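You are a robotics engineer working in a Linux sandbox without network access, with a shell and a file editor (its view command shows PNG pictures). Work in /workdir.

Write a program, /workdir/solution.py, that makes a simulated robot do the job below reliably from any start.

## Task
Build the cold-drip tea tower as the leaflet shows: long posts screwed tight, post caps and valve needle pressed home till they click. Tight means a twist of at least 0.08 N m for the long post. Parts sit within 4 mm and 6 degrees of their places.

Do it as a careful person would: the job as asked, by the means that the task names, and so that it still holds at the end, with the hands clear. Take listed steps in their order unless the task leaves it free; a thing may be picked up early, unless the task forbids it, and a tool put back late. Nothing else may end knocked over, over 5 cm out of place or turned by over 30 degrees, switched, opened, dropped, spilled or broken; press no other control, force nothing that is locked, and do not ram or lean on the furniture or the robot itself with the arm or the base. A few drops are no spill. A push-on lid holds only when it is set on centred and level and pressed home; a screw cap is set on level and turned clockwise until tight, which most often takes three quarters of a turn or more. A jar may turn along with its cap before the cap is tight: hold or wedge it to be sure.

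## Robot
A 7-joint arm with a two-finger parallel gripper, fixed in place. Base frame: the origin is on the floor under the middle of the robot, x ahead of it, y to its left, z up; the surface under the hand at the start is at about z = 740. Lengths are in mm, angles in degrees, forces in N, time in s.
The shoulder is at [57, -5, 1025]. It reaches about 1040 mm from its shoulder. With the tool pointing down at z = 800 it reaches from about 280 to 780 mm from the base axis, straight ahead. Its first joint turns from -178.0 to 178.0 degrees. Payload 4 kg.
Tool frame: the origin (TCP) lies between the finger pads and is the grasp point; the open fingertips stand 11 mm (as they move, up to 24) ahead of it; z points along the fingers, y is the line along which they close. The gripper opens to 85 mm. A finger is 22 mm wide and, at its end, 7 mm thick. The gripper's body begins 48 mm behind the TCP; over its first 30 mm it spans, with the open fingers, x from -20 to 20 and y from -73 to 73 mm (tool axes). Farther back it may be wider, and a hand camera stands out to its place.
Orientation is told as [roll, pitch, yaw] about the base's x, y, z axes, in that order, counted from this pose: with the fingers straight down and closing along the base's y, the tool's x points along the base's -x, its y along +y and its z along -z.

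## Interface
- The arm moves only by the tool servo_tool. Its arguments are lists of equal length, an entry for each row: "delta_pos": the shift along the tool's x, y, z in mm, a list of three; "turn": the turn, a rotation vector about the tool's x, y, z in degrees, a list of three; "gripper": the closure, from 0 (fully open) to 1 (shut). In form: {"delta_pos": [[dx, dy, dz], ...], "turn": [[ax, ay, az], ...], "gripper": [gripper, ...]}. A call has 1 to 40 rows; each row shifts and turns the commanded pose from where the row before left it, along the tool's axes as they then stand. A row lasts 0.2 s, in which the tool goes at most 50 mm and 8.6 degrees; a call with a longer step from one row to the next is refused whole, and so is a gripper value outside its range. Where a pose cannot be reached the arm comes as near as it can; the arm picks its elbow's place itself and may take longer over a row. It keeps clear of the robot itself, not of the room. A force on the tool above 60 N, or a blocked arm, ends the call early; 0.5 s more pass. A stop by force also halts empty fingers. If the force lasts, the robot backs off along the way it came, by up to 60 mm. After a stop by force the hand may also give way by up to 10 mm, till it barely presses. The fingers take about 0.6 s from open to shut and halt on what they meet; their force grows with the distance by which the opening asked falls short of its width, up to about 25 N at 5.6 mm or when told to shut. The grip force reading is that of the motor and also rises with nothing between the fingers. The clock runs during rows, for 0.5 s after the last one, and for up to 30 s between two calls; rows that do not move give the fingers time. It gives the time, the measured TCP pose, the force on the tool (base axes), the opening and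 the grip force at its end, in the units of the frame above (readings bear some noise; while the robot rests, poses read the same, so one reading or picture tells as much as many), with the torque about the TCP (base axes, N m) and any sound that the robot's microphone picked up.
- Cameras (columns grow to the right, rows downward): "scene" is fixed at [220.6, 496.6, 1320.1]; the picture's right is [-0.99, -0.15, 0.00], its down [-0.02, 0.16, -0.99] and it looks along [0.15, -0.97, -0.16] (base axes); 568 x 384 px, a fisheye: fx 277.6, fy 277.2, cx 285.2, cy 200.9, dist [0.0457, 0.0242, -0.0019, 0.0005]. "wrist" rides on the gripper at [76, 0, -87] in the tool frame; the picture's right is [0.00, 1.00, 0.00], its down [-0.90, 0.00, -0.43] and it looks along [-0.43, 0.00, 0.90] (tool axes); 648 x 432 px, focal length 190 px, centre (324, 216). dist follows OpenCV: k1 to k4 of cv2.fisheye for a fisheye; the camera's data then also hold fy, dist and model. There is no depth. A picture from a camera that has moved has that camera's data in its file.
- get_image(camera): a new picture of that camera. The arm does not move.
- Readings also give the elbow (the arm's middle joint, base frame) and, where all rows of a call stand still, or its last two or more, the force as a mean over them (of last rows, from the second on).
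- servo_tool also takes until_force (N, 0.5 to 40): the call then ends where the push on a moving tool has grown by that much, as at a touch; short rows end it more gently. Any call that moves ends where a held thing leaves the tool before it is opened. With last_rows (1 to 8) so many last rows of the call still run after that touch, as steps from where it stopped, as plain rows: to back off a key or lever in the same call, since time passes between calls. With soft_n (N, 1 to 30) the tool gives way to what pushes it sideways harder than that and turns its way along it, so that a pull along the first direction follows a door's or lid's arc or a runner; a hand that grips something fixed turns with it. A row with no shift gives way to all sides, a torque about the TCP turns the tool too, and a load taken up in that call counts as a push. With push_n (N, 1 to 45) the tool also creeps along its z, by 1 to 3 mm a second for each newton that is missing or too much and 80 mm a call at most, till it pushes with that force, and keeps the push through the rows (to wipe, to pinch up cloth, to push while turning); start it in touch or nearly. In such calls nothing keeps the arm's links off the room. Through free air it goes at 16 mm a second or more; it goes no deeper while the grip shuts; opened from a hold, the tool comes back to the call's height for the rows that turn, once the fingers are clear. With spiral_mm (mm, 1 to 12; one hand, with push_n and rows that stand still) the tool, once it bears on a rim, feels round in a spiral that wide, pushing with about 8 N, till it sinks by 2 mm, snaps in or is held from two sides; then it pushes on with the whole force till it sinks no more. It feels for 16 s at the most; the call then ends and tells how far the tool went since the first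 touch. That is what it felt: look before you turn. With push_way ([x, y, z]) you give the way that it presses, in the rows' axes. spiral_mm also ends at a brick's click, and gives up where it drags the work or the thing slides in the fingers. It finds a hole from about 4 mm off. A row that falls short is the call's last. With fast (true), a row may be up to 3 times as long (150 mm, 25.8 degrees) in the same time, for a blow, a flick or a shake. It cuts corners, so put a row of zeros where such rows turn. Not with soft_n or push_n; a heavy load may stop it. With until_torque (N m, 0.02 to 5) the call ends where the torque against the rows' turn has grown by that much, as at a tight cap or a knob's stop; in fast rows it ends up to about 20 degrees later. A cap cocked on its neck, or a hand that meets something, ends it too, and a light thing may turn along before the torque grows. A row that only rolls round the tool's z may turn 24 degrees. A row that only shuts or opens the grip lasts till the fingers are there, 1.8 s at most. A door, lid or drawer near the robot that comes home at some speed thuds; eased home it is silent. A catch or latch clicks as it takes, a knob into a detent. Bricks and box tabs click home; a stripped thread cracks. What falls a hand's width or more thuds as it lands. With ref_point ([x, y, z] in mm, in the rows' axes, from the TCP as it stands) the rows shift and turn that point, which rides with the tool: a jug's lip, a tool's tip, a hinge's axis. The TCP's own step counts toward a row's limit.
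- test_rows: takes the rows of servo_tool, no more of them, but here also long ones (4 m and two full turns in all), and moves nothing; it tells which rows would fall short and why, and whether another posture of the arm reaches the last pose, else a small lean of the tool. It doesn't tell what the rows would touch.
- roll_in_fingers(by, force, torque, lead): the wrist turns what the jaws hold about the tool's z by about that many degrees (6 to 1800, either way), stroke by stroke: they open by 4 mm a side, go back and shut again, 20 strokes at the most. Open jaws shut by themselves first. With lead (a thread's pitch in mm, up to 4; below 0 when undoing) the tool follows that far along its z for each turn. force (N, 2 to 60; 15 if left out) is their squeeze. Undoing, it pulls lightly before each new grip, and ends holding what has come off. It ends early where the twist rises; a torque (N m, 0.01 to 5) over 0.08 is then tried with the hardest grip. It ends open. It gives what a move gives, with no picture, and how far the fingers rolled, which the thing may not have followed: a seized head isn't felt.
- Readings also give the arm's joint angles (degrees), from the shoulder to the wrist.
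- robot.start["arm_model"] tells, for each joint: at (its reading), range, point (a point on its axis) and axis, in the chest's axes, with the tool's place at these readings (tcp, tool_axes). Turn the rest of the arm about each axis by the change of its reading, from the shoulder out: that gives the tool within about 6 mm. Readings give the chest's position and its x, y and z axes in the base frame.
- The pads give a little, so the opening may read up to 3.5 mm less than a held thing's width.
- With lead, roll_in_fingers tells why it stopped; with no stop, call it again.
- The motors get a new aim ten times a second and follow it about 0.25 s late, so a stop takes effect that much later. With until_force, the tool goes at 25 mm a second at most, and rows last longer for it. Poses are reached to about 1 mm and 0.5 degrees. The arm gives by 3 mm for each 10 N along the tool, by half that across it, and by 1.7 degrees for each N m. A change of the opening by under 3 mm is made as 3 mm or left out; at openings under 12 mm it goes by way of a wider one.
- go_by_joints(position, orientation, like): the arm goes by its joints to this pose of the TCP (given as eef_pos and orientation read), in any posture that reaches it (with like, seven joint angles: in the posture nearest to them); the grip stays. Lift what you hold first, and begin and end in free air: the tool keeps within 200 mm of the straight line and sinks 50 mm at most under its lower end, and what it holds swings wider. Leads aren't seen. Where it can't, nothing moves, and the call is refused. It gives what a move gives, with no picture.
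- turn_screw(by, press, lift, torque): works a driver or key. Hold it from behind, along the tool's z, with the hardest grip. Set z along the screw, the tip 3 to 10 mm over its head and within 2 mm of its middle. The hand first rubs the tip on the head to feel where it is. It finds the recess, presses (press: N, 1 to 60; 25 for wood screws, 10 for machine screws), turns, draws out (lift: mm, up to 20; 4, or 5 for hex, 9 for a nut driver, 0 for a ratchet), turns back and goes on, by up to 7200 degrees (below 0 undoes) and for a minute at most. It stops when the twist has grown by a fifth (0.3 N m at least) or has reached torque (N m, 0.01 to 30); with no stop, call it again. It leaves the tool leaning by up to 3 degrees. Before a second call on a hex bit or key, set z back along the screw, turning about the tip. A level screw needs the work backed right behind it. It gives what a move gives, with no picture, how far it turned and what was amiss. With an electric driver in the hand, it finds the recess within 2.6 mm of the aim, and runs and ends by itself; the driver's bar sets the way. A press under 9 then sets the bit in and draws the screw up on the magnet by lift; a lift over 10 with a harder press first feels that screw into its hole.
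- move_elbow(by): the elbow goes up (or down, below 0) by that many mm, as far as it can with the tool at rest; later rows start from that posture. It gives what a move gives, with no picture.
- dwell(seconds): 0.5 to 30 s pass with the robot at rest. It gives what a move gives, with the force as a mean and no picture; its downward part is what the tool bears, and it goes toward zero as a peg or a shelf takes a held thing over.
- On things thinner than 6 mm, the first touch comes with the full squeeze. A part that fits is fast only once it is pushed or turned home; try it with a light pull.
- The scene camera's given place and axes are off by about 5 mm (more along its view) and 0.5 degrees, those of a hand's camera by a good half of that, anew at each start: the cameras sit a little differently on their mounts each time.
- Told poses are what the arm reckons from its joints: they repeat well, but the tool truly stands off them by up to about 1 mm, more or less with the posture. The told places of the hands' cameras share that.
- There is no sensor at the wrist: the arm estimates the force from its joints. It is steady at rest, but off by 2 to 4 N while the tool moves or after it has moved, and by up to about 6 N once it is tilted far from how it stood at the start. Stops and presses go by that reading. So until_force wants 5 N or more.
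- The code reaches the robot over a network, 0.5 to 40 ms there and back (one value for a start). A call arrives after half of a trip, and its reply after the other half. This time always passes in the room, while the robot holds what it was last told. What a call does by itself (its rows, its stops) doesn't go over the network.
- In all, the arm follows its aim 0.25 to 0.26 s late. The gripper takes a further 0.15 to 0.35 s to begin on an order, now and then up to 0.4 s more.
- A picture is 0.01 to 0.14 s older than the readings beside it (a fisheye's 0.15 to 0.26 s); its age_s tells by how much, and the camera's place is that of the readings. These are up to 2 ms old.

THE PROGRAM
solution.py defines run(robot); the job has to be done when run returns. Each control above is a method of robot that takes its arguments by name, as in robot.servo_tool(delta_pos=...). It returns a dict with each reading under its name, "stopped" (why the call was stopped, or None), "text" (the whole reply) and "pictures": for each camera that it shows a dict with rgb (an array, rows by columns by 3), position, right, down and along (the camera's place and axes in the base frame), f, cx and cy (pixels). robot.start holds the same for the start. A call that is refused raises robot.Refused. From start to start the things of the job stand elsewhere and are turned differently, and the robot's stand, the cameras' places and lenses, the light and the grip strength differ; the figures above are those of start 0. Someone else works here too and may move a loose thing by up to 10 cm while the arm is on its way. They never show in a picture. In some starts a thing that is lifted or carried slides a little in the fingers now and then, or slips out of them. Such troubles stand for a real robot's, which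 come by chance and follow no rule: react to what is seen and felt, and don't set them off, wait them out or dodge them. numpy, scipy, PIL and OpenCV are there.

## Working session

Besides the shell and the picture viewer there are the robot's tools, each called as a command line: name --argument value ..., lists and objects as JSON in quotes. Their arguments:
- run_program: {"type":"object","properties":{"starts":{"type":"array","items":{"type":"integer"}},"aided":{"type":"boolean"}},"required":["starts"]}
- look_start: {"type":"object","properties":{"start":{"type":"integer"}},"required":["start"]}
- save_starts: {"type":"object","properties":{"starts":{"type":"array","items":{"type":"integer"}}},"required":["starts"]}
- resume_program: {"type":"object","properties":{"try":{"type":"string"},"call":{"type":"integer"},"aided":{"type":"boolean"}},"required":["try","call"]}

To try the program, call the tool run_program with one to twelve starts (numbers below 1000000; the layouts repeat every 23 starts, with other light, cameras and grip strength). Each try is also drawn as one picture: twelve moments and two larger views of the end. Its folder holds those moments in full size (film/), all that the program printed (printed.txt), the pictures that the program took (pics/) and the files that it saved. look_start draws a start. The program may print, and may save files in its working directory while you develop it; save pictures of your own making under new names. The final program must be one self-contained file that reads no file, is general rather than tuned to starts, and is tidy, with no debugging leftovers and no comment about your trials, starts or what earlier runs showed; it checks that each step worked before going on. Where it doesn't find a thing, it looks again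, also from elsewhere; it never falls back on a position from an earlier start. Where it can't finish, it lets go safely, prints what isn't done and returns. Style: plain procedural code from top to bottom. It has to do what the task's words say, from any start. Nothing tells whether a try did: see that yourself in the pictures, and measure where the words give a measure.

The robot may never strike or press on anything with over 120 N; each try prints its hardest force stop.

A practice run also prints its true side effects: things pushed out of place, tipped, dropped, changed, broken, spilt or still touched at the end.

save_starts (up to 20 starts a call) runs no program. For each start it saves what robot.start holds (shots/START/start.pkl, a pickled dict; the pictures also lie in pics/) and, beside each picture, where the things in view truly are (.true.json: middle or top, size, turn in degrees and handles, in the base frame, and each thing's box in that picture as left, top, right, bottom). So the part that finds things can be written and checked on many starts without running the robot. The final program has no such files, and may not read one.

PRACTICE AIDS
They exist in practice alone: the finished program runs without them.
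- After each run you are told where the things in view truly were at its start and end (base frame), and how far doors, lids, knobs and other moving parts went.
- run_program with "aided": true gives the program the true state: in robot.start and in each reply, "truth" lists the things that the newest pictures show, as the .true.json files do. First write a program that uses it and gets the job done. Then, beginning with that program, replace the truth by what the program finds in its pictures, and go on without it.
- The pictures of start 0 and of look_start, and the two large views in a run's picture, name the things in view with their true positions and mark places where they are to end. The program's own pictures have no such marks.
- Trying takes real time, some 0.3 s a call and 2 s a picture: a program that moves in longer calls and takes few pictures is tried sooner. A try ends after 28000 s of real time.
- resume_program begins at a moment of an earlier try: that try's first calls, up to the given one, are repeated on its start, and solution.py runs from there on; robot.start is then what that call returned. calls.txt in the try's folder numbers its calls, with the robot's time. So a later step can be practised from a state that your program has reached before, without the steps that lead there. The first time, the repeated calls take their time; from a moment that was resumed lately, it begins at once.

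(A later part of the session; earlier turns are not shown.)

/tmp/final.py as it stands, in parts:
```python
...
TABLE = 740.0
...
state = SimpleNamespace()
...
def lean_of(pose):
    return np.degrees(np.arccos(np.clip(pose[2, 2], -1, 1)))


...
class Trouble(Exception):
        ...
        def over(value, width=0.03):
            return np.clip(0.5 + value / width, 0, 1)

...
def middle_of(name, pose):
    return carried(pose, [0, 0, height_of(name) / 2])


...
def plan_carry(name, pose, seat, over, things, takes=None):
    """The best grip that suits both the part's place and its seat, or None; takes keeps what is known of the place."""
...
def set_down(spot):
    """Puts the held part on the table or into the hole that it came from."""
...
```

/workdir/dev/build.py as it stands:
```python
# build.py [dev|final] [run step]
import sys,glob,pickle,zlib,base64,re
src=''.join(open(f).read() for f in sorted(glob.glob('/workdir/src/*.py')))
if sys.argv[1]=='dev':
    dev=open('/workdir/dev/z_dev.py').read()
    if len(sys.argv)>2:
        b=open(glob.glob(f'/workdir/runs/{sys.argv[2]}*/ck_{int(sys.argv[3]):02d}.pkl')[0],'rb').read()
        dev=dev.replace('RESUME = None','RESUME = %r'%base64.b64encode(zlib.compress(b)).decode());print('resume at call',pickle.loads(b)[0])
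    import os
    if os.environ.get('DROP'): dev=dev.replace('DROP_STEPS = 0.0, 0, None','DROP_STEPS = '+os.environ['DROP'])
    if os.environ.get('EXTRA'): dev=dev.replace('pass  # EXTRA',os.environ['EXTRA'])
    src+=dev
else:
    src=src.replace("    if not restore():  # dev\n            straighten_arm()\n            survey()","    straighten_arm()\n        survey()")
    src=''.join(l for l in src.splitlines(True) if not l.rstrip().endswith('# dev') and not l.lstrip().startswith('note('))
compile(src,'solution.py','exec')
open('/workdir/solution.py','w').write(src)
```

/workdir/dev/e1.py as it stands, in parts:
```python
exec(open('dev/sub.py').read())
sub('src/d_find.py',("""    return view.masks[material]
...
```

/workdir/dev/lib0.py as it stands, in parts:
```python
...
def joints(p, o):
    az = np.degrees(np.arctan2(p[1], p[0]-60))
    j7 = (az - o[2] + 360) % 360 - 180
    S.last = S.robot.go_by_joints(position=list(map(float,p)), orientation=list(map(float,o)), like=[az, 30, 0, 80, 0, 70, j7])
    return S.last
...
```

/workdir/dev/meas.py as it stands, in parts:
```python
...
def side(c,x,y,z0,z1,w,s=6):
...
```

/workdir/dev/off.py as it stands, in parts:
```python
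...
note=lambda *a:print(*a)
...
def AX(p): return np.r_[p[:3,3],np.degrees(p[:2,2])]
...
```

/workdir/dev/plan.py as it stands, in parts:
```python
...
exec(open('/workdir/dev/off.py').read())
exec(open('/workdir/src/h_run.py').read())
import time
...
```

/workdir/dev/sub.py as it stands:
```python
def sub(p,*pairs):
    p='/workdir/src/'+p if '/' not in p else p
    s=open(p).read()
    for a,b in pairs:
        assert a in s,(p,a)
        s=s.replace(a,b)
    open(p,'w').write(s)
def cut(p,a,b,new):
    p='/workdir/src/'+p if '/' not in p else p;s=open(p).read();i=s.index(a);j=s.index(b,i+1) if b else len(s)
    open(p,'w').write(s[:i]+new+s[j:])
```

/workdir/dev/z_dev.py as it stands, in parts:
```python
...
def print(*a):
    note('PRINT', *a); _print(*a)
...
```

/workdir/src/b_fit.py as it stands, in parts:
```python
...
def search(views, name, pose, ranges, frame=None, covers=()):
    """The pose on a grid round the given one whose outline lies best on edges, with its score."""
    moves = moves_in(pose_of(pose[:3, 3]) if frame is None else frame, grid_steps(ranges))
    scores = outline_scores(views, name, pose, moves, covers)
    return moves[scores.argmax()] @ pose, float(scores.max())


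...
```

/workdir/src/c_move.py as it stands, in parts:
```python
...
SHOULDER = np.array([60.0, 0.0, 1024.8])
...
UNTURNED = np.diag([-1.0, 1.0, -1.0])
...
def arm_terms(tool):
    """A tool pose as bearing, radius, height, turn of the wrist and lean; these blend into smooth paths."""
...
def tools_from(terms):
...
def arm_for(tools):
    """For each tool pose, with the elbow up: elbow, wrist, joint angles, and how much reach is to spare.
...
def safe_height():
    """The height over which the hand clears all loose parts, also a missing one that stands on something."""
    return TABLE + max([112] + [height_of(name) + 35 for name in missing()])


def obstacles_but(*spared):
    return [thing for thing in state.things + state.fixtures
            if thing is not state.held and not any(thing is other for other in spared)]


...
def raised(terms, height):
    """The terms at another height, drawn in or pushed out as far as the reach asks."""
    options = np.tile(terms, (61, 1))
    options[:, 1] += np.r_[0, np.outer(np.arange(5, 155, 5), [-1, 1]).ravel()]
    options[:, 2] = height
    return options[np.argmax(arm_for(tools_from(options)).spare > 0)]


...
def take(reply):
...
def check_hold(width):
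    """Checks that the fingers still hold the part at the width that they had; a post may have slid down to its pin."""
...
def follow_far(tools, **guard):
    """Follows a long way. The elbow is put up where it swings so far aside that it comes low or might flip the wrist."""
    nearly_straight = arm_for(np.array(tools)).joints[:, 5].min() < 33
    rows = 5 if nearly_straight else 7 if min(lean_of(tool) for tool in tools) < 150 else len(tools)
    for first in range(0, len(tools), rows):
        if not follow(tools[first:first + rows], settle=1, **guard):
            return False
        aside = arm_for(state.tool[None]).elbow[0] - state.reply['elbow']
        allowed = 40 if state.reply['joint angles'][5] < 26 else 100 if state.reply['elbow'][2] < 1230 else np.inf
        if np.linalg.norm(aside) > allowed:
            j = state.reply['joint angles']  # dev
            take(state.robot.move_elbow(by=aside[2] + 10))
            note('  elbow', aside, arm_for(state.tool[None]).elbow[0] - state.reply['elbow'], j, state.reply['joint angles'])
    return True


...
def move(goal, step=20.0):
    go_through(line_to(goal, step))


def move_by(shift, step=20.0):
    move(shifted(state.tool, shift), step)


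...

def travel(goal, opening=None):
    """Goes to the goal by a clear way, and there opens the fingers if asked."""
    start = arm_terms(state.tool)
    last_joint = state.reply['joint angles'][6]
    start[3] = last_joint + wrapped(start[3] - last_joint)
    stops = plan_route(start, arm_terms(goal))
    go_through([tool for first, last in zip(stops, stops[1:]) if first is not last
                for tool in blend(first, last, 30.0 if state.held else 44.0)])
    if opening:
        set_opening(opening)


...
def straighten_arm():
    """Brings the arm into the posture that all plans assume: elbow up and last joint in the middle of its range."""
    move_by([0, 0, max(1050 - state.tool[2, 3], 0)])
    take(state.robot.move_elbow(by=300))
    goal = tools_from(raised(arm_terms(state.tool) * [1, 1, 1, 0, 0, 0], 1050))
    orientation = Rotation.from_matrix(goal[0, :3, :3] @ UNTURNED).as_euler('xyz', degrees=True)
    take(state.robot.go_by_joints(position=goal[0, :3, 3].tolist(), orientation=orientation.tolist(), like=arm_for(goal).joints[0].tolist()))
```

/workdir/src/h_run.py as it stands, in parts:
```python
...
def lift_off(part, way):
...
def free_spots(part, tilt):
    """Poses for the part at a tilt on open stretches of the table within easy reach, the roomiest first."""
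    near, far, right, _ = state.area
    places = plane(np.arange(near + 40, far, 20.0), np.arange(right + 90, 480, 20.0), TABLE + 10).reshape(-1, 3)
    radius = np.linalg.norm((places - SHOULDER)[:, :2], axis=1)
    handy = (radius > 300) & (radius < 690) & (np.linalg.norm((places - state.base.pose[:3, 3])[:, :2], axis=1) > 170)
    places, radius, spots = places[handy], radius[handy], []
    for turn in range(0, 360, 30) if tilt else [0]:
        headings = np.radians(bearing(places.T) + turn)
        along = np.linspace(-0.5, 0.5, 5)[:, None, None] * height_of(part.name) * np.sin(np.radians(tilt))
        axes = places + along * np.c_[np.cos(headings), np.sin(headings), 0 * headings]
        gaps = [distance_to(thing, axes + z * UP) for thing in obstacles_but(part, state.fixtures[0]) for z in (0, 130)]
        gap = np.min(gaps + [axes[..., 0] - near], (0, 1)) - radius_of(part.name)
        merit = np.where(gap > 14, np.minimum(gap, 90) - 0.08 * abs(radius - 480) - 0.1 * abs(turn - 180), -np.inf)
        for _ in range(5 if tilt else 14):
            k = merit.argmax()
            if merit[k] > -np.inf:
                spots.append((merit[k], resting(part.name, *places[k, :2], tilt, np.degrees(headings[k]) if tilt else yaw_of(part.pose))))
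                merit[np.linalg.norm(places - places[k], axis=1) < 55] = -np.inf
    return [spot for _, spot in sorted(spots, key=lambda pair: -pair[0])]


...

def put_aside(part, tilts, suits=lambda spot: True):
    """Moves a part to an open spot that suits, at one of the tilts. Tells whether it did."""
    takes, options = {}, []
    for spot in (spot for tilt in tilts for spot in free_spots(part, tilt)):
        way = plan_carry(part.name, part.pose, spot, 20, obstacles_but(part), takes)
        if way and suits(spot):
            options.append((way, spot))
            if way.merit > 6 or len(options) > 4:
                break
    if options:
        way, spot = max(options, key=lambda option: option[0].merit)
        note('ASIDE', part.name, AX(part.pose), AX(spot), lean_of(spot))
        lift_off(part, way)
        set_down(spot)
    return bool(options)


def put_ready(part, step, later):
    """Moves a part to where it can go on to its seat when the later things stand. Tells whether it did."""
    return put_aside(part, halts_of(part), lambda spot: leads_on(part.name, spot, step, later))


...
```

```bash
cd /workdir; sed -n '/STEP 18/,/STEP 19/p' runs/050_start130/log.txt | cut -c1-220; grep -n -B8 -A12 "met something" runs/050_start132/log.txt | cut -c1-200
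```

```text
[512] STEP 18 ice grid
[512]   way [ 317.15 -444.96  740.      0.     -0.  ] merit 19.83 open 33 tilt 0.0 terms [-59.98 513.92 816.5   -0.02   0.     0.  ]
[515]   hover [0.48 0.49 0.  ] 0.86
[518]   close [-0.36 -0.03 -0.  ] 0.92 off [-0.49 -0.09 -0.26  0.06  0.18 -0.24]
[519]   width 14.8
[519]   in hand [-0.38  0.   -0.2   0.    0.2  -0.  ]
[522]     SOUND heard: thud
[522]     STOP stopped in row 14: the held thing left the tool; the commanded pose is now the measured one
[522] PRINT Trouble: the ice grid slipped out of the fingers
[539]   guess ice grid [ 523. -163.  756.] 106 0.78
[539] found again [('ice grid', array([ 522., -162.,  756.]), 106, 55, 0.74)]
[539] ASIDE ice grid [ 503.44 -188.23  765.23   31.64   45.08] [ 470.22 -427.66  765.23  -52.46   16.77] 106.0
[539]   way [ 503.44 -188.23  765.23   31.64   45.08] merit 11.8 open 33 tilt 114.0 terms [ -20.22  487.37  778.61 -104.85    7.73   -2.05]
[542]   hover [-0.23  0.07  0.  ] 0.72
[545]   close [ 0.03 -0.72  0.  ] 0.53 off [ 0.32 -0.09  0.81 -0.14  0.12  0.11]
[547]   width 14.8
[547]   in hand [ 0.65  0.   -0.4  -0.    0.1  -0.  ]
[551]   held [-0.29  0.03 -0.27  0.02  0.03  0.  ] 0.61 free [ 0.43 -0.13 -2.2   0.02  1.22  0.  ] 0.68
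[551]     SLID
[555]     at 6.0 [-0.2   0.89 -0.19  0.32  0.29  0.09]
[557]     short 1.85 [0.42 0.09] [-0.3, -0.6, 2.2] [0.12, -0.11, -0.03]
[560] ASIDE ice grid [ 470.63 -427.57  765.23  -52.46   16.77] [ 470.22 -427.66  765.23  -52.46   16.77] 106.0
[560]   way [ 470.63 -427.57  765.23  -52.46   16.77] merit 15.3 open 33 tilt 104.0 terms [ -47.49  568.58  778.53 -150.24    0.99   -1.74]
[563]   faint ice grid 0.43
[563]   hover [-0.22  4.99  0.  ] 0.45
[566]   close [-0.28 -0.52 -0.  ] 0.64 off [ 0.37 -0.02  0.45  0.34 -0.09 -0.05]
[567]   width 14.5
[567]   in hand [ 0.72 -0.    0.44  0.   -0.1   0.  ]
[571]   held [-0.08  0.03 -0.03 -0.    0.02  0.  ] 0.47 free [-0.41  0.07  1.   -0.   -0.04  0.  ] 0.49
[575]     at 6.0 [-0.13  0.19 -1.02  0.32  0.02 -0.06]
[577]     short 0.03 [ 0.1  -0.72] [-0.6, 0.3, 1.3] [-0.15, -0.16, -0.04]
[580] ASIDE ice grid [ 470.31 -428.38  765.23  -52.46   16.77] [ 470.22 -427.66  765.23  -52.46   16.77] 106.0
[580]   way [ 470.31 -428.38  765.23  -52.46   16.77] merit 15.3 open 33 tilt 104.0 terms [ -47.57  568.96  778.53 -150.16    1.     -1.73]
[583]   hover [ 0.09 -0.26  0.  ] 0.51
[586]   close [ 0.2  -0.43 -0.  ] 0.63 off [-0.65  0.09  0.4   0.22 -0.01 -0.18]
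[588]   width 14.5
[588]   in hand [-0.38 -0.   -0.02  0.   -0.    0.  ]
[592]   held [ 0.1   0.04 -0.07 -0.01  0.02  0.  ] 0.54 free [ 1.14  0.02 -3.7   0.   -0.88 -0.  ] 0.63
[592]     SLID
[596]     at 6.0 [ 0.18  0.06  0.37  0.06  0.21 -0.07]
[597]     short 4.17 [ 0.48 -0.24] [-0.8, 1.3, 2.4] [-0.29, -0.11, -0.04]
[617]   guess ice grid [ 441. -419.  756.] 106 0.68
[617] found again [('ice grid', array([ 441., -419.,  756.]), 106, 162, 0.65)]
[617] ASIDE ice grid [ 471.34 -428.85  765.23  -52.44   16.84] [ 470.22 -427.66  765.23  -52.46   16.77] 106.0
[617]   way [ 471.34 -428.85  765.23  -52.44   16.84] merit 15.3 open 33 tilt 104.0 terms [ -47.52  569.98  778.53 -150.28    0.99   -1.74]
[620]   hover [-0.09 -0.    0.  ] 0.52
[623]   close [-0.1  -0.05 -0.  ] 0.63 off [-0.9   0.1   0.24  0.2   0.09  0.24]
[625]   width 14.5
[625]   in hand [ 0.32 -0.   -0.14  0.    0.1   0.  ]
[629]   held [-0.22 -0.1  -0.06  0.    0.03 -0.  ] 0.47 free [-0.69 -0.06  1.16  0.    0.11 -0.  ] 0.5
[633]     at 6.0 [ 0.25  0.09  0.55 -0.05 -0.16 -0.07]
[635]     short 0.2 [0.33 0.29] [-1.2, -0.1, 0.6] [0.13, 0.02, 0.11]
[638] ASIDE ice grid [ 470.54 -427.37  765.23  -52.46   16.77] [ 470.22 -427.66  765.23  -52.46   16.77] 106.0
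[638]   way [ 470.54 -427.37  765.23  -52.46   16.77] merit 15.3 open 33 tilt 104.0 terms [ -47.48  568.37  778.53 -150.24    0.99   -1.74]
[641]   hover [-0.22 -0.45  0.  ] 0.52
[644]   close [0.24 0.03 0.  ] 0.69 off [-0.36  0.27  0.37  0.05  0.19 -0.01]
[646]   width 14.5
[646]   in hand [-0.1  -0.   -0.23  0.   -0.1   0.  ]
[650]   held [ 0.03 -0.1  -0.08  0.    0.02 -0.  ] 0.5 free [ 1.13 -0.13 -3.73  0.01 -0.87 -0.  ] 0.54
[654]     at 6.0 [ 0.27  0.34 -0.98  0.23  0.06 -0.07]
[656]     short -0.08 [0.57 0.14] [-1.4, 0.1, 1.3] [0.13, -0.2, 0.02]
[659] ASIDE ice grid [ 470.79 -427.52  765.23  -52.46   16.77] [ 470.22 -427.66  765.23  -52.46   16.77] 106.0
[659]   way [ 470.79 -427.52  765.23  -52.46   16.77] merit 15.3 open 33 tilt 104.0 terms [ -47.47  568.65  778.53 -150.25    0.99   -1.74]
[662]   hover [-0.14  0.18  0.  ] 0.52
[665]   close [ 0.2  -0.04  0.  ] 0.76 off [ 0.22  1.22  0.48 -0.14  0.29  0.31]
[667]   width 14.5
[667]   in hand [-0.21  0.   -0.62 -0.    0.3   0.  ]
[671]   held [ 0.22 -0.    0.09 -0.    0.03  0.  ] 0.51 free [-0.24  0.06  1.47  0.   -0.36 -0.  ] 0.56
[675]     at 6.0 [-0.    0.32  0.54  0.33  0.03 -0.06]
[677]     short 0.13 [-0.06 -0.09] [0.3, -0.1, 1.4] [-0.1, 0.0, -0.13]
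[680] ASIDE ice grid [ 470.16 -427.75  765.23  -52.46   16.77] [ 470.22 -427.66  765.23  -52.46   16.77] 106.0
[680]   way [ 470.16 -427.75  765.23  -52.46   16.77] merit 15.3 open 33 tilt 104.0 terms [ -47.54  568.39  778.53 -150.19    0.99   -1.74]
[683]   hover [0.04 0.15 0.  ] 0.54
[686]   close [-0.14 -0.24 -0.  ] 0.67 off [ 1.24  0.04  0.46  0.35  0.23 -0.06]
[688]   width 14.5
[688]   in hand [ 0.14 -0.   -0.43  0.    0.3   0.  ]
[692]   held [ 0.03 -0.06 -0.06 -0.    0.03  0.  ] 0.5 free [ 0.97 -0.06 -3.59  0.   -1.03 -0.  ] 0.65
[692]     SLID
[696]     at 6.0 [ 0.31  0.11 -0.53 -0.01 -0.03  0.03]
[697]     short 4.01 [ 0.28 -0.25] [-0.3, 0.6, 1.5] [-0.02, -0.06, -0.18]
[700] PRINT Trouble: the ice grid cannot be taken
[717]   guess ice grid [ 441. -419.  756.] 106 0.7
[717] found again [('ice grid', array([ 442., -419.,  756.]), 106, 162, 0.66)]
[717] ASIDE ice grid [ 471.76 -428.49  765.23  -52.52   16.57] [ 441.   -294.23  765.23  -36.46  -41.28] 106.0
[717]   way [ 471.76 -428.49  765.23  -52.52   16.57] merit 18.05 open 33 tilt 104.0 terms [-47.48 570.07 778.53  29.96   1.    -1.73]
[720]   hover [-0.32 -0.61  0.  ] 0.73
[723]   close [0.63 0.05 0.  ] 0.61 off [ 0.8   0.16  0.81 -0.27  0.02 -0.19]
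[725]   width 14.5
[725]   in hand [ 0.75  0.    0.49 -0.   -0.   -0.  ]
[729]   held [-0.1  -0.1  -0.15  0.01 -0.16  0.  ] 0.67 free [-0.04 -0.12 -0.32  0.02 -0.29  0.  ] 0.68
[733]     at 6.0 [ 0.36  0.22  0.47  0.05 -0.3  -0.05]
[735]     short 0.17 [0.27 0.15] [-0.4, -0.3, 1.0] [-0.13, -0.03, -0.05]
[738] ASIDE ice grid [ 441.27 -294.07  765.23  -36.46  -41.28] [ 420. -318.  740.    0.    0.] 0.0
[738]   way [ 441.27 -294.07  765.23  -36.46  -41.28] merit -17.5 open 33 tilt 56.0 terms [-43.35 484.25 772.42  90.16  49.68  11.09]
[741]   hover [-0.98 -2.56 -0.  ] 0.89
[746]   close [ 0.39  0.14 -0.  ] 0.73 off [ 0.68 -0.85  0.25 -0.1   0.1  -0.13]
[748]   width 14.8
[748]   in hand [-0.32 -0.   -0.45 -0.    0.23  0.  ]
[756]   held [ 0.85  0.08  0.52 -0.03 -0.36  0.  ] 0.87 free [ 0.52  0.1   1.45 -0.01 -1.08  0.  ] 0.88
[760]     at 6.0 [ 0.54  0.15 -0.58  0.26 -0.16  0.13]
[762]     short 0.25 [0.47 0.21] [-0.9, 0.9, 1.8] [0.03, -0.44, -0.03]
[765]   way [ 420.47 -317.79  740.      0.      0.  ] merit 18.74 open 33 tilt 0.0 terms [-41.4  480.55 816.5   69.94   0.     0.  ]
[769]   hover [-1.02 -1.54 -0.  ] 0.88
[772]   close [-0.19  0.19 -0.  ] 0.91 off [ 0.05 -0.28  0.26  0.06  0.12  0.04]
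[773]   width 14.8
[773]   in hand [-0.27 -0.    0.4  -0.   -0.1  -0.  ]
[777]   held [-0.09 -0.03 -0.07  0.04  0.03  0.  ] 0.78 free [-0.04 -0.03 -0.13  0.06  0.09  0.  ] 0.79
[777]   tower [ 0.16 -0.61  0.35  0.22  0.02  0.21] 0.71
[777]   bearer [0.08 0.07] 0.63 [0.03 0.07] 0.61 
[780]     at 82 [-0.29  0.18 -0.03  0.05  0.03  0.27]
[783]     short 0.07 [-0.49  0.18] [-1.2, 0.3, 1.6] [-0.07, -0.09, -0.05]
[787]   tower [-0.28 -0.06  0.17  0.2   0.   -0.15] 0.81
[787]   bearer [0.05 0.06] 0.75 [0.06 0.1 ] 0.74 
[787]   seated [ 0.06 -0.44] 0.78 off seat [-0.2  -0.26]
[787] STEP 19 lid
181-[357]     short 0.02 [0.44 0.13] [-0.3, -1.6, 1.3] [0.44, -0.1, 0.07]
182-[361]   tower [ 0.2   0.08  0.21  0.   -0.22  0.04] 0.82
183-[361]   seated [-0.68  0.07] 0.73 off seat [-0.44  0.07]
184-[361] STEP 12 ring
185-[363]   tower [-0.37  0.19  0.25 -0.08 -0.19  0.04] 0.84
186-[363]   tower [-0.08  0.05  0.46  0.01  0.09 -0.05] 0.84
187-[363]   way [593.27 358.83 740.     0.     0.  ] merit 19.51 open 72 tilt 0.0 terms [ 29.47 649.11 763.03   9.42  -0.     0.  ]
188-[366]   hover [-0.04  0.08  0.  ] 0.91
189:[370] PRINT Trouble: the fingers met something
190-[387]   guess ring [601. 419. 748.] 0 0.96
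191-[387] found again [('ring', array([601., 419., 748.]), 0, -160, 0.91)]
192-[389]   tower [-0.06 -0.12  0.3  -0.1  -0.21 -0.03] 0.83
193-[389]   tower [-0.02 -0.01  0.41  0.09  0.05  0.01] 0.82
194-[389]   way [601.33 419.1  740.    -0.    -0.  ] merit 17.17 open 72 tilt 0.0 terms [ 33.53 689.17 763.03   7.26  -0.    -0.  ]
195-[392]   hover [-0.36 -0.06  0.  ] 0.92
196-[395]   close [ 0.05 -0.03  0.  ] 0.91 off [-0.44  0.83 -1.14  0.06  0.14 -0.  ]
197-[397]   width 53.2
198-[397]   in hand [-0.2  -0.    1.17 -0.   -0.   -0.  ]
199-[401]   held [-0.12 -0.32 -0.61  0.1   0.05 -0.01] 0.94 free [-0.13 -0.27 -1.13 -0.13 -0.07  0.02] 0.95
200-[404]     at 28 [-0.7  -0.31 -0.2  -0.04  0.27 -0.13]
201-[407]     short 0.68 [0.14 0.16] [-1.3, -0.4, -0.3] [0.06, -0.28, 0.16]
```

```bash
cd /workdir; sed -n '/STEP 8/,/STEP 9/p' runs/050_start127/log.txt | cut -c1-260; awk '$1>=268 && $1<=298' runs/050_start127/moves.txt | cut -c1-200
```

```text
[253] STEP 8 spreader
[256]   tower [-0.96  0.99  0.07  0.03  0.08  0.03] 0.79
[256]   bearer [ 0.08 -0.01] 0.65 [-0.4  -0.31] 0.67 
[256]   way [ 810.02 -473.79  740.      0.     -0.  ] merit -3.4 open 75 tilt 45.0 terms [-32.46 878.44 770.64  17.46  13.5  -42.93]
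[261]   hover [-0.94  0.98 -0.  ] 1.0
[264]   elbow [53.76 71.97 30.33] [27.52 36.22  7.55] [-50.1, 71.2, -37.6, 47.5, 27.5, 25.8, 13.8] [-43.9, 67.5, -17.0, 48.0, -9.1, 24.4, 35.0]
[266]   elbow [29.87 38.49  7.39] [24.96 31.58  5.31] [-44.2, 69.5, -17.8, 48.4, -9.0, 22.2, 36.0] [-43.1, 69.1, -14.5, 48.5, -15.1, 22.6, 39.7]
[268]   elbow [26.77 33.91  5.7 ] [22.85 29.58  4.48] [-43.6, 71.5, -15.6, 48.0, -15.0, 21.4, 41.2] [-42.7, 71.2, -13.0, 48.1, -19.9, 21.7, 44.1]
[270]   elbow [24.46 31.57  4.92] [24.34 30.59  5.19] [-42.9, 73.6, -13.9, 47.4, -19.8, 20.2, 45.2] [-42.9, 73.6, -13.9, 47.4, -19.8, 20.2, 45.2]
[271]   close [ 0.18 -0.14 -0.  ] 0.75 off [-0.59  0.99  0.33 -0.19  0.1   0.16]
[273]   elbow [25.1 30.9  5.3] [22.23 27.91  4.48] [-43.0, 73.8, -14.1, 47.3, -19.8, 20.1, 45.4] [-42.4, 73.6, -12.4, 47.4, -23.1, 20.4, 47.4]
[274]   width 56.4
[274]   in hand [-0.2  -0.    0.13 -0.    0.1   0.  ]
[279]   elbow [-16.56 -40.7    3.48] [-16.55 -40.67   3.48] [-9.3, 36.7, 19.0, 87.2, -20.6, 19.4, 8.8] [-9.3, 36.7, 18.9, 87.2, -20.6, 19.4, 8.9]
[281]   elbow [ -21.53 -107.67   20.62] [ -9.21 -58.78   5.52] [26.9, 29.7, 48.5, 104.0, -12.7, 19.1, -16.7] [14.4, 25.7, 29.2, 103.4, 19.7, 19.7, -45.8]
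[284]   held [ 0.02 -0.17  0.67  0.   -0.09  0.  ] 0.66 free [-1.16 -0.26  3.06  0.01  0.13  0.  ] 0.92
[284]     SLID
[291]   elbow [ 78.66 168.09  50.61] [30.39 48.55  3.9 ] [82.2, -31.2, 96.3, 121.8, -8.6, 24.9, 60.4] [99.2, -13.8, 130.6, 121.5, -50.2, 39.1, 101.3]
[293]   held [-0.03  0.04 -0.13  0.    0.06  0.  ] 0.92 free [-0.27  0.07 -0.16  0.01  1.11  0.  ] 0.96
[296]     at 10 [ 0.17 -0.05  0.55  0.13  0.08 -0.18]
[298]     short -2.55 [ 0.29 -0.6 ] [0.8, 0.9, 2.3] [-0.17, 0.21, -0.19]
[302]   tower [ 0.37 -0.98  0.23 -0.01 -0.07 -0.12] 0.74
[302]   bearer [0. 0.] 0.0 [-2.24 -2.59] 0.06 FAR
[302]   seated [-0.84  0.31] 0.71 off seat [-0.91  0.7 ]
[302] STEP 9 short post
268 move_elbow 0 690.9 [799.6, -470.4, 795.6] [0.0, 44.9, 165.2] J [-42.7, 71.2, -13.0, 48.1, -19.9, 21.7, 44.1] E [348.9, -274.2, 1161.9] F [0.5, -1.6, 3.1] 75.2 None []
269 servo_tool 6 692.6 [800.9, -470.3, 771.4] [0.0, 44.8, 165.2] J [-42.9, 73.6, -13.9, 47.4, -19.8, 20.2, 45.2] E [352.0, -279.1, 1145.0] F [0.0, -0.7, 1.9] 75.2 None []
270 move_elbow 0 693.4 [800.9, -470.3, 771.5] [0.0, 44.8, 165.2] J [-42.9, 73.6, -13.9, 47.4, -19.8, 20.2, 45.2] E [352.1, -278.1, 1144.8] F [0.1, -0.6, 1.9] 75.2 None []
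272 servo_tool 2 694.3 [800.2, -470.9, 770.5] [-0.1, 44.8, 165.2] J [-43.0, 73.8, -14.1, 47.3, -19.8, 20.1, 45.4] E [351.0, -279.2, 1144.0] F [-0.2, -0.5, 1.6] 75.2 None []
273 move_elbow 0 695.3 [800.3, -470.9, 770.7] [0.0, 44.8, 165.2] J [-42.4, 73.6, -12.4, 47.4, -23.1, 20.4, 47.4] E [354.0, -275.9, 1145.1] F [0.2, -0.4, 1.9] 75.2 None []
274 servo_tool 1 696.9 [800.4, -471.1, 770.9] [0.1, 44.9, 165.3] J [-42.5, 73.6, -12.4, 47.4, -23.1, 20.3, 47.4] E [354.0, -275.9, 1145.1] F [0.5, -0.5, 3.7] 56.4 None []
275 servo_tool 4 698.2 [800.1, -471.4, 781.8] [0.0, 44.8, 165.2] J [-42.3, 72.5, -11.9, 47.6, -23.0, 21.2, 46.7] E [353.0, -273.9, 1152.9] F [0.4, -0.1, 1.0] 56.4 None []
276 servo_tool 6 699.9 [799.7, -471.1, 877.2] [0.0, 45.0, 165.2] J [-40.4, 64.3, -6.2, 46.9, -24.7, 29.5, 42.3] E [344.9, -249.9, 1208.0] F [0.3, -1.3, 2.1] 56.4 None []
277 servo_tool 6 701.7 [773.3, -391.9, 924.7] [-0.8, 42.0, 159.3] J [-31.3, 50.9, 1.7, 64.8, -23.3, 24.7, 29.1] E [335.9, -173.9, 1290.2] F [-0.4, -2.0, 1.5] 56.4 None []
278 servo_tool 6 703.4 [711.8, -272.3, 953.9] [-0.9, 39.0, 150.7] J [-9.3, 36.7, 19.0, 87.2, -20.6, 19.4, 8.8] E [308.9, -47.1, 1361.0] F [1.6, -1.9, 2.2] 56.4 None []
279 move_elbow 0 704.2 [711.8, -272.3, 953.6] [-0.9, 39.1, 150.7] J [-9.3, 36.7, 18.9, 87.2, -20.6, 19.4, 8.9] E [308.9, -47.1, 1361.0] F [1.5, -1.8, 2.4] 56.4 None []
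280 servo_tool 6 705.9 [635.5, -169.6, 981.5] [0.8, 39.7, 142.6] J [26.9, 29.7, 48.5, 104.0, -12.7, 19.1, -16.7] E [253.0, 88.9, 1388.0] F [1.4, -1.0, 2.1] 56.4 None []
281 move_elbow 0 707.9 [635.8, -169.6, 981.5] [0.8, 39.7, 142.6] J [14.4, 25.7, 29.2, 103.4, 19.7, 19.7, -45.8] E [240.9, 40.0, 1403.0] F [2.7, -3.0, 1.4] 56.4 None []
282 servo_tool 6 709.6 [546.9, -88.3, 1011.5] [0.6, 42.8, 133.1] J [53.8, 19.5, 55.4, 115.0, 34.6, 29.7, -77.8] E [151.9, 112.1, 1420.0] F [1.4, -2.5, 2.3] 56.4 None []
283 servo_tool 5 711.1 [507.2, -60.6, 991.9] [0.5, 44.9, 130.2] J [67.0, 21.6, 62.3, 121.9, 41.0, 30.1, -93.4] E [131.0, 143.7, 1413.9] F [-0.1, -1.9, 1.3] 56.4 None []
285 servo_tool 6 713.0 [507.4, -62.7, 1026.4] [1.9, 40.9, 139.9] J [65.8, 9.9, 60.0, 119.7, 41.3, 34.9, -79.3] E [100.0, 68.1, 1438.0] F [0.2, -0.8, 2.2] 56.4 None []
286 servo_tool 6 714.7 [506.8, -63.8, 1032.2] [2.3, 35.2, 155.3] J [56.6, 2.5, 55.4, 119.1, 29.5, 31.7, -48.7] E [80.0, 15.2, 1444.8] F [0.1, -1.6, 2.4] 56.4 None []
287 servo_tool 6 716.4 [505.7, -66.7, 1038.0] [-0.1, 34.0, 169.9] J [53.4, -2.3, 60.7, 119.9, 6.8, 27.3, -7.2] E [60.0, -13.9, 1445.0] F [1.8, -1.0, 1.4] 56.4 None []
288 servo_tool 6 718.1 [505.4, -69.2, 1044.8] [-1.4, 35.7, -175.2] J [65.1, -5.9, 80.8, 119.4, -16.7, 29.7, 34.8] E [54.0, -38.0, 1444.0] F [-0.1, -0.5, 1.4] 56.4 None []
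289 servo_tool 6 719.8 [505.0, -72.3, 1051.5] [-2.0, 40.4, -160.5] J [75.0, -18.6, 90.4, 118.1, -15.0, 31.6, 51.6] E [37.9, -126.9, 1425.9] F [-0.1, -0.1, 0.7] 56.4 None []
290 servo_tool 6 721.5 [504.5, -73.1, 1014.6] [-0.3, 44.7, -150.2] J [82.2, -31.2, 96.3, 121.8, -8.6, 24.9, 60.4] E [43.1, -212.1, 1388.1] F [0.3, -0.6, 0.9] 56.4 None []
291 move_elbow 0 724.0 [504.7, -73.1, 1014.9] [-0.2, 44.7, -150.2] J [99.2, -13.8, 130.6, 121.5, -50.2, 39.1, 101.3] E [91.0, -92.2, 1434.9] F [-0.6, 1.0, 1.0] 56.4 None []
292 servo_tool 2 724.9 [504.4, -74.0, 994.8] [0.4, 44.9, -149.8] J [100.2, -16.7, 130.7, 123.9, -52.5, 34.6, 105.9] E [96.1, -112.0, 1429.2] F [-0.9, 1.0, 0.6] 56.4 None []
294 servo_tool 5 726.5 [505.1, -73.4, 975.7] [-0.2, 44.7, -150.6] J [100.9, -20.1, 129.7, 125.6, -53.6, 29.9, 108.0] E [101.9, -134.9, 1421.9] F [0.0, -0.3, 1.7] 56.4 None []
295 servo_tool 2 727.4 [505.1, -73.6, 970.5] [-0.2, 44.7, -150.7] J [101.0, -21.1, 129.4, 126.0, -54.0, 28.6, 108.8] E [102.8, -141.0, 1419.1] F [-0.1, -0.8, 1.7] 56.4 None []
296 servo_tool 1 728.1 [504.9, -73.5, 967.7] [-0.2, 44.7, -150.6] J [101.0, -21.7, 129.2, 126.3, -54.3, 27.9, 109.4] E [104.2, -145.0, 1418.2] F [-0.6, -0.4, 1.6] 56.4 None []
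297 servo_tool 8 730.3 [505.1, -73.8, 959.8] [-0.1, 44.7, -150.6] J [101.9, -22.9, 130.0, 126.9, -55.8, 26.5, 111.7] E [108.0, -153.0, 1413.9] F [-0.2, -0.7, 0.0] 56.4 None []
298 servo_tool 8 732.5 [505.0, -74.0, 954.6] [-0.1, 44.7, -150.6] J [101.7, -24.1, 129.3, 127.4, -56.3, 25.1, 112.8] E [108.9, -159.8, 1411.0] F [0.8, 0.9, 2.3] 56.4 stopped in row 8: the force on the
```

```bash
cd /workdir; cat > dev/J.py <<'E'
import glob,re,sys
import numpy as np
for d in sorted(glob.glob('/workdir/runs/*/moves.txt')):
    rows=[]
    for l in open(d):
        m=re.search(r'J \[([^\]]*)\]',l)
        if m: rows.append([int(l.split()[0])]+[float(x) for x in m.group(1).split(',')])
    if len(rows)<5: continue
    a=np.array(rows)[3:]
    if abs(a[:,3]).max()>62 or a[:,6].min()<8 or a[:,2].min()<0:
        k=abs(a[:,3]).argmax();q=a[:,6].argmin()
        print(d.split('/')[-2],'max j3',a[k].tolist(),'min j6',a[q,0],a[q,6],'min j2',a[:,2].min(), 'end j3',a[-1,3])
E
python dev/J.py; ls -d runs/*_start66; ls runs/*/moves.txt | wc -l
```

```text
029_start62 max j3 [506.0, -10.9, 63.5, -59.6, 55.0, 57.6, 70.0, 108.0] min j6 309.0 -16.5 min j2 0.8 end j3 -49.8
031_start51 max j3 [485.0, 28.4, 41.2, 75.3, 66.8, -39.9, 98.4, -105.4] min j6 200.0 33.6 min j2 2.4 end j3 48.0
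031_start53 max j3 [596.0, 86.5, 30.2, 107.5, 117.8, -29.7, 74.3, -91.1] min j6 156.0 24.3 min j2 -1.2 end j3 -7.0
031_start54 max j3 [94.0, 54.8, 43.8, 82.7, 115.5, -48.1, 67.4, -175.3] min j6 324.0 22.6 min j2 -1.2 end j3 -38.5
031_start61 max j3 [498.0, -40.7, 30.3, -86.9, 95.1, 30.3, 83.8, 101.5] min j6 316.0 33.6 min j2 5.1 end j3 -62.6
031_start62 max j3 [407.0, -28.2, 53.4, 63.8, 65.0, -46.6, 86.4, -106.8] min j6 265.0 16.3 min j2 7.0 end j3 14.7
032_start51 max j3 [1413.0, -49.8, 51.2, -109.8, 89.4, 61.9, 77.3, 33.0] min j6 523.0 20.3 min j2 7.0 end j3 -67.5
032_start54 max j3 [92.0, 55.9, 45.2, 84.9, 116.0, -49.5, 68.1, -175.4] min j6 375.0 21.2 min j2 3.7 end j3 -2.0
032_start63 max j3 [103.0, 53.4, 42.4, 70.6, 106.0, -44.7, 65.2, -175.4] min j6 529.0 16.7 min j2 8.9 end j3 -5.9
032_start64 max j3 [115.0, 24.7, 45.1, 70.9, 101.3, -45.7, 69.3, -175.0] min j6 190.0 27.9 min j2 6.0 end j3 22.3
033_start69 max j3 [82.0, 26.0, 40.2, 63.3, 102.7, -40.4, 63.2, -173.5] min j6 400.0 28.7 min j2 6.2 end j3 2.9
033_start71 max j3 [82.0, 47.3, 55.9, 107.9, 129.7, -53.4, 80.6, -175.4] min j6 387.0 19.9 min j2 -2.8 end j3 15.1
033_start87 max j3 [115.0, 25.6, 45.3, 71.9, 101.9, -46.2, 69.0, -175.7] min j6 190.0 28.3 min j2 8.8 end j3 21.7
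034_start73 max j3 [95.0, 51.8, 46.4, 87.3, 116.9, -50.4, 70.6, -175.1] min j6 205.0 14.0 min j2 -4.8 end j3 38.9
034_start74 max j3 [660.0, -64.8, 30.9, -74.3, 98.4, 31.1, 74.8, 102.7] min j6 501.0 29.1 min j2 8.7 end j3 -74.3
034_start75 max j3 [617.0, -107.6, -2.1, -124.2, 132.2, -2.2, 46.6, 142.9] min j6 401.0 24.6 min j2 -59.2 end j3 -59.0
034_start76 max j3 [497.0, -22.5, 54.9, -90.4, 99.3, 55.2, 84.8, 82.5] min j6 914.0 22.9 min j2 -1.4 end j3 49.3
035_start79 max j3 [679.0, -71.9, 29.0, -71.9, 116.2, -46.5, 11.9, 86.9] min j6 657.0 -23.0 min j2 4.1 end j3 -0.5
035_start81 max j3 [109.0, 25.7, 44.2, 70.9, 102.9, -45.4, 67.7, -175.2] min j6 120.0 24.5 min j2 9.0 end j3 -10.3
035_start82 max j3 [851.0, 54.0, 14.4, 92.7, 126.8, -18.1, 55.1, -108.6] min j6 372.0 25.7 min j2 2.2 end j3 -18.0
035_start84 max j3 [111.0, 34.7, 43.8, 73.7, 106.0, -46.2, 66.4, -175.3] min j6 549.0 12.6 min j2 8.9 end j3 -6.7
037_start48 max j3 [64.0, 1.0, 40.9, 69.7, 98.5, -40.8, 70.4, -96.3] min j6 46.0 22.9 min j2 8.6 end j3 -7.8
038_start46 max j3 [506.0, -74.0, 48.8, -111.0, 126.3, 45.6, 80.3, 67.9] min j6 46.0 25.4 min j2 0.1 end j3 -16.6
038_start47 max j3 [161.0, -8.1, 45.0, 76.4, 93.1, -44.8, 78.0, -94.5] min j6 46.0 25.7 min j2 9.1 end j3 69.1
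038_start48 max j3 [64.0, 10.9, 32.0, 75.7, 108.9, -34.1, 66.5, -97.4] min j6 46.0 23.2 min j2 8.8 end j3 -63.8
038_start50 max j3 [815.0, -22.3, 45.7, -90.4, 111.5, 47.9, 75.3, 82.0] min j6 829.0 36.0 min j2 0.3 end j3 -11.5
039_start65 max j3 [83.0, 61.8, 44.6, 70.7, 101.8, -45.4, 68.3, -175.4] min j6 239.0 20.8 min j2 9.5 end j3 -49.3
039_start66 max j3 [314.0, -7.6, 110.2, -159.6, 66.7, -86.6, -112.8, 175.1] min j6 519.0 -117.5 min j2 3.7 end j3 -132.9
039_start67 max j3 [69.0, 58.9, 44.1, 76.8, 108.7, -47.4, 67.6, -175.0] min j6 484.0 20.4 min j2 9.2 end j3 -0.2
039_start68 max j3 [154.0, 29.6, 30.0, 76.9, 130.2, -39.5, 49.5, -87.9] min j6 160.0 22.4 min j2 -1.3 end j3 23.5
039_start71 max j3 [84.0, 47.8, 56.3, 108.1, 129.5, -53.3, 80.8, -175.4] min j6 403.0 -3.6 min j2 -2.0 end j3 31.9
040_start66 max j3 [315.0, -44.0, 55.7, -77.0, 82.1, -153.7, -53.2, 93.1] min j6 269.0 -61.2 min j2 43.1 end j3 -61.9
041_start66 max j3 [267.0, -47.6, 10.6, -66.2, 106.6, -157.9, -34.4, 84.5] min j6 286.0 -35.0 min j2 9.6 end j3 -24.1
048_start104 max j3 [303.0, 73.1, 28.3, 74.9, 121.7, 22.9, 25.7, -76.2] min j6 261.0 17.9 min j2 8.7 end j3 47.3
048_start105 max j3 [93.0, 67.9, 43.4, 74.0, 106.9, -45.7, 67.3, -175.3] min j6 545.0 23.6 min j2 9.2 end j3 -30.1
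048_start96 max j3 [95.0, 52.2, 46.7, 87.8, 116.7, -50.4, 71.1, -175.2] min j6 209.0 14.3 min j2 9.4 end j3 20.9
048_start98 max j3 [60.0, 49.2, 44.1, 83.3, 115.4, -48.5, 68.2, -175.0] min j6 166.0 24.4 min j2 8.7 end j3 4.8
048_start99 max j3 [519.0, -108.0, 41.6, -93.5, 102.6, 42.0, 82.9, 88.2] min j6 170.0 24.0 min j2 7.4 end j3 -93.5
049_start104 max j3 [60.0, 41.7, 41.3, 70.4, 106.4, -43.6, 65.3, -175.1] min j6 230.0 17.6 min j2 5.3 end j3 18.2
049_start111 max j3 [84.0, 61.9, 44.4, 70.8, 102.4, -45.9, 67.5, -175.0] min j6 245.0 20.9 min j2 8.8 end j3 2.5
049_start112 max j3 [84.0, 62.4, 47.8, 86.7, 114.7, -51.5, 71.9, -175.2] min j6 243.0 14.8 min j2 -1.0 end j3 -28.5
049_start115 max j3 [83.0, 26.1, 40.6, 63.7, 102.3, -40.5, 64.1, -173.9] min j6 6.0 39.4 min j2 9.1 end j3 1.5
049_start116 max j3 [116.0, 34.4, 42.9, 62.9, 97.2, -41.4, 65.5, -175.7] min j6 500.0 11.6 min j2 7.3 end j3 -14.8
049_start117 max j3 [85.0, 46.9, 57.3, 107.6, 128.9, -53.4, 81.7, -175.5] min j6 409.0 14.5 min j2 -1.7 end j3 -2.9
049_start123 max j3 [84.0, 55.6, 45.4, 84.8, 116.0, -49.7, 68.5, -175.4] min j6 429.0 21.7 min j2 3.7 end j3 -0.1
049_start96 max j3 [96.0, 52.8, 46.8, 88.4, 117.5, -51.0, 70.2, -175.5] min j6 211.0 14.6 min j2 8.1 end j3 -0.1
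049_start99 max j3 [83.0, 33.3, 46.1, 92.3, 113.2, -49.9, 74.8, -175.6] min j6 169.0 23.6 min j2 6.3 end j3 4.5
050_start115 max j3 [84.0, 26.6, 39.9, 63.6, 103.1, -40.2, 62.5, -174.1] min j6 529.0 19.0 min j2 5.3 end j3 22.8
050_start126 max j3 [84.0, 56.6, 43.4, 87.5, 120.7, -48.8, 66.5, -175.8] min j6 611.0 22.6 min j2 5.8 end j3 24.1
050_start127 max j3 [303.0, 164.0, -21.0, 152.5, 105.7, -7.9, 42.2, 18.5] min j6 258.0 17.8 min j2 -64.6 end j3 93.6
050_start128 max j3 [96.0, 68.2, 43.0, 74.0, 107.7, -46.0, 66.1, -175.4] min j6 715.0 22.3 min j2 4.5 end j3 12.1
050_start129 max j3 [94.0, 41.0, 44.3, 74.7, 106.1, -46.8, 68.4, -175.3] min j6 485.0 1.5 min j2 4.5 end j3 -2.0
050_start130 max j3 [61.0, 49.9, 43.6, 73.6, 106.2, -45.8, 67.2, -175.1] min j6 798.0 21.5 min j2 8.8 end j3 -5.2
050_start131 max j3 [350.0, 12.9, 28.3, 70.6, 109.5, -29.7, 63.5, -101.7] min j6 438.0 18.7 min j2 8.7 end j3 -7.1
050_start132 max j3 [107.0, 53.6, 44.3, 72.9, 105.0, -46.2, 67.9, -175.4] min j6 602.0 16.1 min j2 8.7 end j3 9.3
050_start133 max j3 [134.0, 25.3, 44.6, 70.7, 102.0, -45.4, 67.8, -175.5] min j6 459.0 28.2 min j2 9.9 end j3 16.6
runs/039_start66
runs/040_start66
runs/041_start66
runs/042_start66
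runs/043_start66
runs/044_start66
runs/045_start66
runs/046_start66
runs/047_start66
72
```

```bash
cd /workdir; cat > dev/q.py <<'E'
exec(open('dev/sub.py').read())
sub('c_move.py',
("""        allowed = 40 if state.reply['joint angles'][5] < 26 else 100 if state.reply['elbow'][2] < 1230 else np.inf
        if np.linalg.norm(aside) > allowed:
            j = state.reply['joint angles']  # dev
""","""        joints = state.reply['joint angles']
        allowed = 40 if joints[5] < 26 else 100 if state.reply['elbow'][2] < 1230 or abs(joints[2]) > 45 else np.inf
        if np.linalg.norm(aside) > allowed:
"""),
("state.reply['elbow'], j, state.reply['joint angles'])","state.reply['elbow'], joints, state.reply['joint angles'])"),
("The elbow is put up where it swings so far aside that it comes low or might flip the wrist.","The elbow is put up where it swings so far aside that it comes low or a joint might swing over."),
('''def travel(goal, opening=None):
    """Goes to the goal by a clear way, and there opens the fingers if asked."""
''','''def go_by_joints(tool, like=None):
    """Goes to the pose in a posture like the given one, or else in the posture that all plans assume."""
    orientation = Rotation.from_matrix(tool[:3, :3] @ UNTURNED).as_euler('xyz', degrees=True)
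    like = like or arm_for(tool[None]).joints[0].tolist()
    take(state.robot.go_by_joints(position=tool[:3, 3].tolist(), orientation=orientation.tolist(), like=like))
    if state.held:
        check_hold(state.opening)


def untwist_arm():
    """Brings back a shoulder or wrist that has swung over to its other side.

    High up, with the upper arm upright and the hand in line with the forearm, both can turn round while the tool stays.
    """
    note('UNTWIST', state.reply['joint angles'])
    move_by([0, 0, max(safe_height() + 100 - state.tool[2, 3], 0)])
    move(tools_from(raised(arm_terms(state.tool), 1220))[0])
    stretched, drawn_in = tools_from([[0, 620, 1240, 0, 0, -63], [0, 400, 1200, 0, 0, 0]])
    go_by_joints(stretched, state.reply['joint angles'])
    go_by_joints(stretched)
    go_by_joints(drawn_in)


def travel(goal, opening=None):
    """Goes to the goal by a clear way, and there opens the fingers if asked."""
    if state.reply['joint angles'][1] < -8 or state.reply['joint angles'][5] < 0:
        untwist_arm()
'''))
cut('c_move.py',"    goal = tools_from(raised(arm_terms(state.tool) * [1, 1, 1, 0, 0, 0], 1050))",None,"    go_by_joints(tools_from(raised(arm_terms(state.tool) * [1, 1, 1, 0, 0, 0], 1050))[0])\n")
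cut('h_run.py','def put_aside(','def put_ready(','''def put_aside(part, tilts, suits=lambda spot: True):
    """Moves a part to an open spot that suits, at the first of the tilts that can be reached. Tells whether it did."""
    takes, options = {}, []
    for tilt in tilts:
        for spot in free_spots(part, tilt):
            way = abs(spot - part.pose).max() > 5 and plan_carry(part.name, part.pose, spot, 20, obstacles_but(part), takes)
            if way and suits(spot):
                options.append((way, spot))
                if way.merit > 6 or len(options) > 4:
                    break
        if options:
            way, spot = max(options, key=lambda option: option[0].merit)
            note('ASIDE', part.name, AX(part.pose), AX(spot), lean_of(spot), 'room', way.room)
            lift_off(part, way)
            set_down(spot)
            return True
    return False


''')
sub('h_run.py',
('''    """Poses for the part at a tilt on open stretches of the table within easy reach, the roomiest first."""
''','''    """Poses for the part at a tilt on open stretches of the table within easy reach: its own place, then the roomiest."""
'''),
("""    radius = np.linalg.norm((places - SHOULDER)[:, :2], axis=1)
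    handy""","""    places = np.r_[places, [[*middle_of(part.name, part.pose)[:2], TABLE + 10]]]
    radius = np.linalg.norm((places - SHOULDER)[:, :2], axis=1)
    handy"""))
E
python dev/q.py; grep -n -A22 "^def free_spots" src/h_run.py; python - <<'E'
exec(open('/workdir/dev/off.py').read())
a=arm_for(tools_from([[0, 620, 1240, 0, 0, -63], [0, 400, 1200, 0, 0, 0]]));print(a.joints,a.spare)
E
```

```text
32:def free_spots(part, tilt):
33-    """Poses for the part at a tilt on open stretches of the table within easy reach: its own place, then the roomiest."""
34-    near, far, right, _ = state.area
35-    places = plane(np.arange(near + 40, far, 20.0), np.arange(right + 90, 480, 20.0), TABLE + 10).reshape(-1, 3)
36-    places = np.r_[places, [[*middle_of(part.name, part.pose)[:2], TABLE + 10]]]
37-    radius = np.linalg.norm((places - SHOULDER)[:, :2], axis=1)
38-    handy = (radius > 300) & (radius < 690) & (np.linalg.norm((places - state.base.pose[:3, 3])[:, :2], axis=1) > 170)
39-    places, radius, spots = places[handy], radius[handy], []
40-    for turn in range(0, 360, 30) if tilt else [0]:
41-        headings = np.radians(bearing(places.T) + turn)
42-        along = np.linspace(-0.5, 0.5, 5)[:, None, None] * height_of(part.name) * np.sin(np.radians(tilt))
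43-        axes = places + along * np.c_[np.cos(headings), np.sin(headings), 0 * headings]
44-        gaps = [distance_to(thing, axes + z * UP) for thing in obstacles_but(part, state.fixtures[0]) for z in (0, 130)]
45-        gap = np.min(gaps + [axes[..., 0] - near], (0, 1)) - radius_of(part.name)
46-        merit = np.where(gap > 14, np.minimum(gap, 90) - 0.08 * abs(radius - 480) - 0.1 * abs(turn - 180), -np.inf)
47-        for _ in range(5 if tilt else 14):
48-            k = merit.argmax()
49-            if merit[k] > -np.inf:
50-                spots.append((merit[k], resting(part.name, *places[k, :2], tilt, np.degrees(headings[k]) if tilt else yaw_of(part.pose))))
51-                merit[np.linalg.norm(places - places[k], axis=1) < 55] = -np.inf
52-    return [spot for _, spot in sorted(spots, key=lambda pair: -pair[0])]
53-
54-
[[  0.     4.96   0.    96.69  -0.    15.34   0.  ]
 [  0.    13.01   0.    63.25  -0.   103.75   0.  ]] [-41.62  24.76]
```

```bash
cd /workdir; cat > dev/q.py <<'E'
exec(open('dev/sub.py').read())
sub('h_run.py',
("""    places = np.r_[places, [[*middle_of(part.name, part.pose)[:2], TABLE + 10]]]
""","""    own = [*middle_of(part.name, part.pose)[:2], TABLE + 10]
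    places = np.r_[places, [own]]
"""),
("""        for _ in range(5 if tilt else 14):
""","""        merit += 100 * (places == own).all(1) * (tilt == 0)
        for _ in range(5 if tilt else 14):
"""),
("on open stretches of the table within easy reach: its own place, then the roomiest.","on open stretches of the table within easy reach, the best first."))
E
python dev/q.py; python dev/build.py dev 050_start127 9
```

```text
resume at call 302
```

```bash
cd /workdir; EXTRA="STEPS[10:]=[]" python dev/build.py dev 050_start127 9
```

```text
resume at call 302
```

resume_program --try "050_start127" --call 302 --aided true

```text
start 127: the program ran to its end; ended at 835 s after 60 calls; force stops 0; side effects: none; picture: runs/051_start127/film.png
truly, at the start (base frame, mm): tower base middle [514.0, -70.0, 757.0], turned -90.0 degrees; short post middle [442.0, 323.0, 791.0], turned 81.0 degrees; short post middle [491.0, 315.0, 791.0], turned 81.0 degrees; short post middle [540.0, 306.0, 791.0], turned 81.0 degrees; shelf ring middle [394.0, 166.0, 747.0], turned 109.0 degrees; shelf ring middle [591.0, 142.0, 747.0], turned 160.0 degrees; glass carafe middle [569.0, -255.0, 779.0], turned 171.0 degrees; carafe funnel middle [358.0, -2.0, 748.0], turned -83.0 degrees; short leaf glass middle [754.0, -163.0, 776.0], turned -3.0 degrees; tall water glass middle [590.0, -587.0, 787.0], turned 55.0 degrees; stemmed leaf filter middle [673.0, -128.0, 777.0], turned -32.0 degrees; drip spreader middle [810.0, -474.0, 748.0], turned -80.0 degrees; ice grid middle [416.0, -433.0, 773.0], turned -31.0 degrees; wooden lid middle [394.0, -245.0, 748.0], turned -35.0 degrees; long post middle [449.0, 370.0, 827.0], turned 81.0 degrees; post cap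 middle [472.0, -510.0, 750.0], turned 45.0 degrees
truly, at the end (base frame, mm): tower base middle [514.0, -70.0, 757.0], turned -90.0 degrees; short post middle [425.0, 361.0, 778.0], turned 22.0 degrees; short post middle [491.0, 315.0, 791.0], turned 80.0 degrees; short post middle [481.0, -12.0, 959.0], turned 66.0 degrees; shelf ring middle [514.0, -70.0, 906.0], turned 30.0 degrees; shelf ring middle [591.0, 142.0, 747.0], turned 160.0 degrees; glass carafe middle [514.0, -70.0, 803.0], turned 138.0 degrees; short leaf glass middle [513.0, -69.0, 894.0], turned 3.0 degrees; tall water glass middle [590.0, -587.0, 787.0], turned 55.0 degrees; stemmed leaf filter middle [513.0, -68.0, 910.0], turned -32.0 degrees; drip spreader middle [513.0, -69.0, 932.0], turned -36.0 degrees; ice grid middle [416.0, -433.0, 773.0], turned -31.0 degrees; wooden lid middle [394.0, -245.0, 748.0], turned -35.0 degrees; long post middle [580.0, -70.0, 845.0], turned 26.0 degrees; post cap middle [472.0, -510.0, 750.0], turned 45.0 degrees; long post middle [481.0, -127.0, 845.0], turned 65.0 degrees
Trouble: the short post slipped out of the fingers
END done 10 cpu 7 time 834.7 MB 188
```

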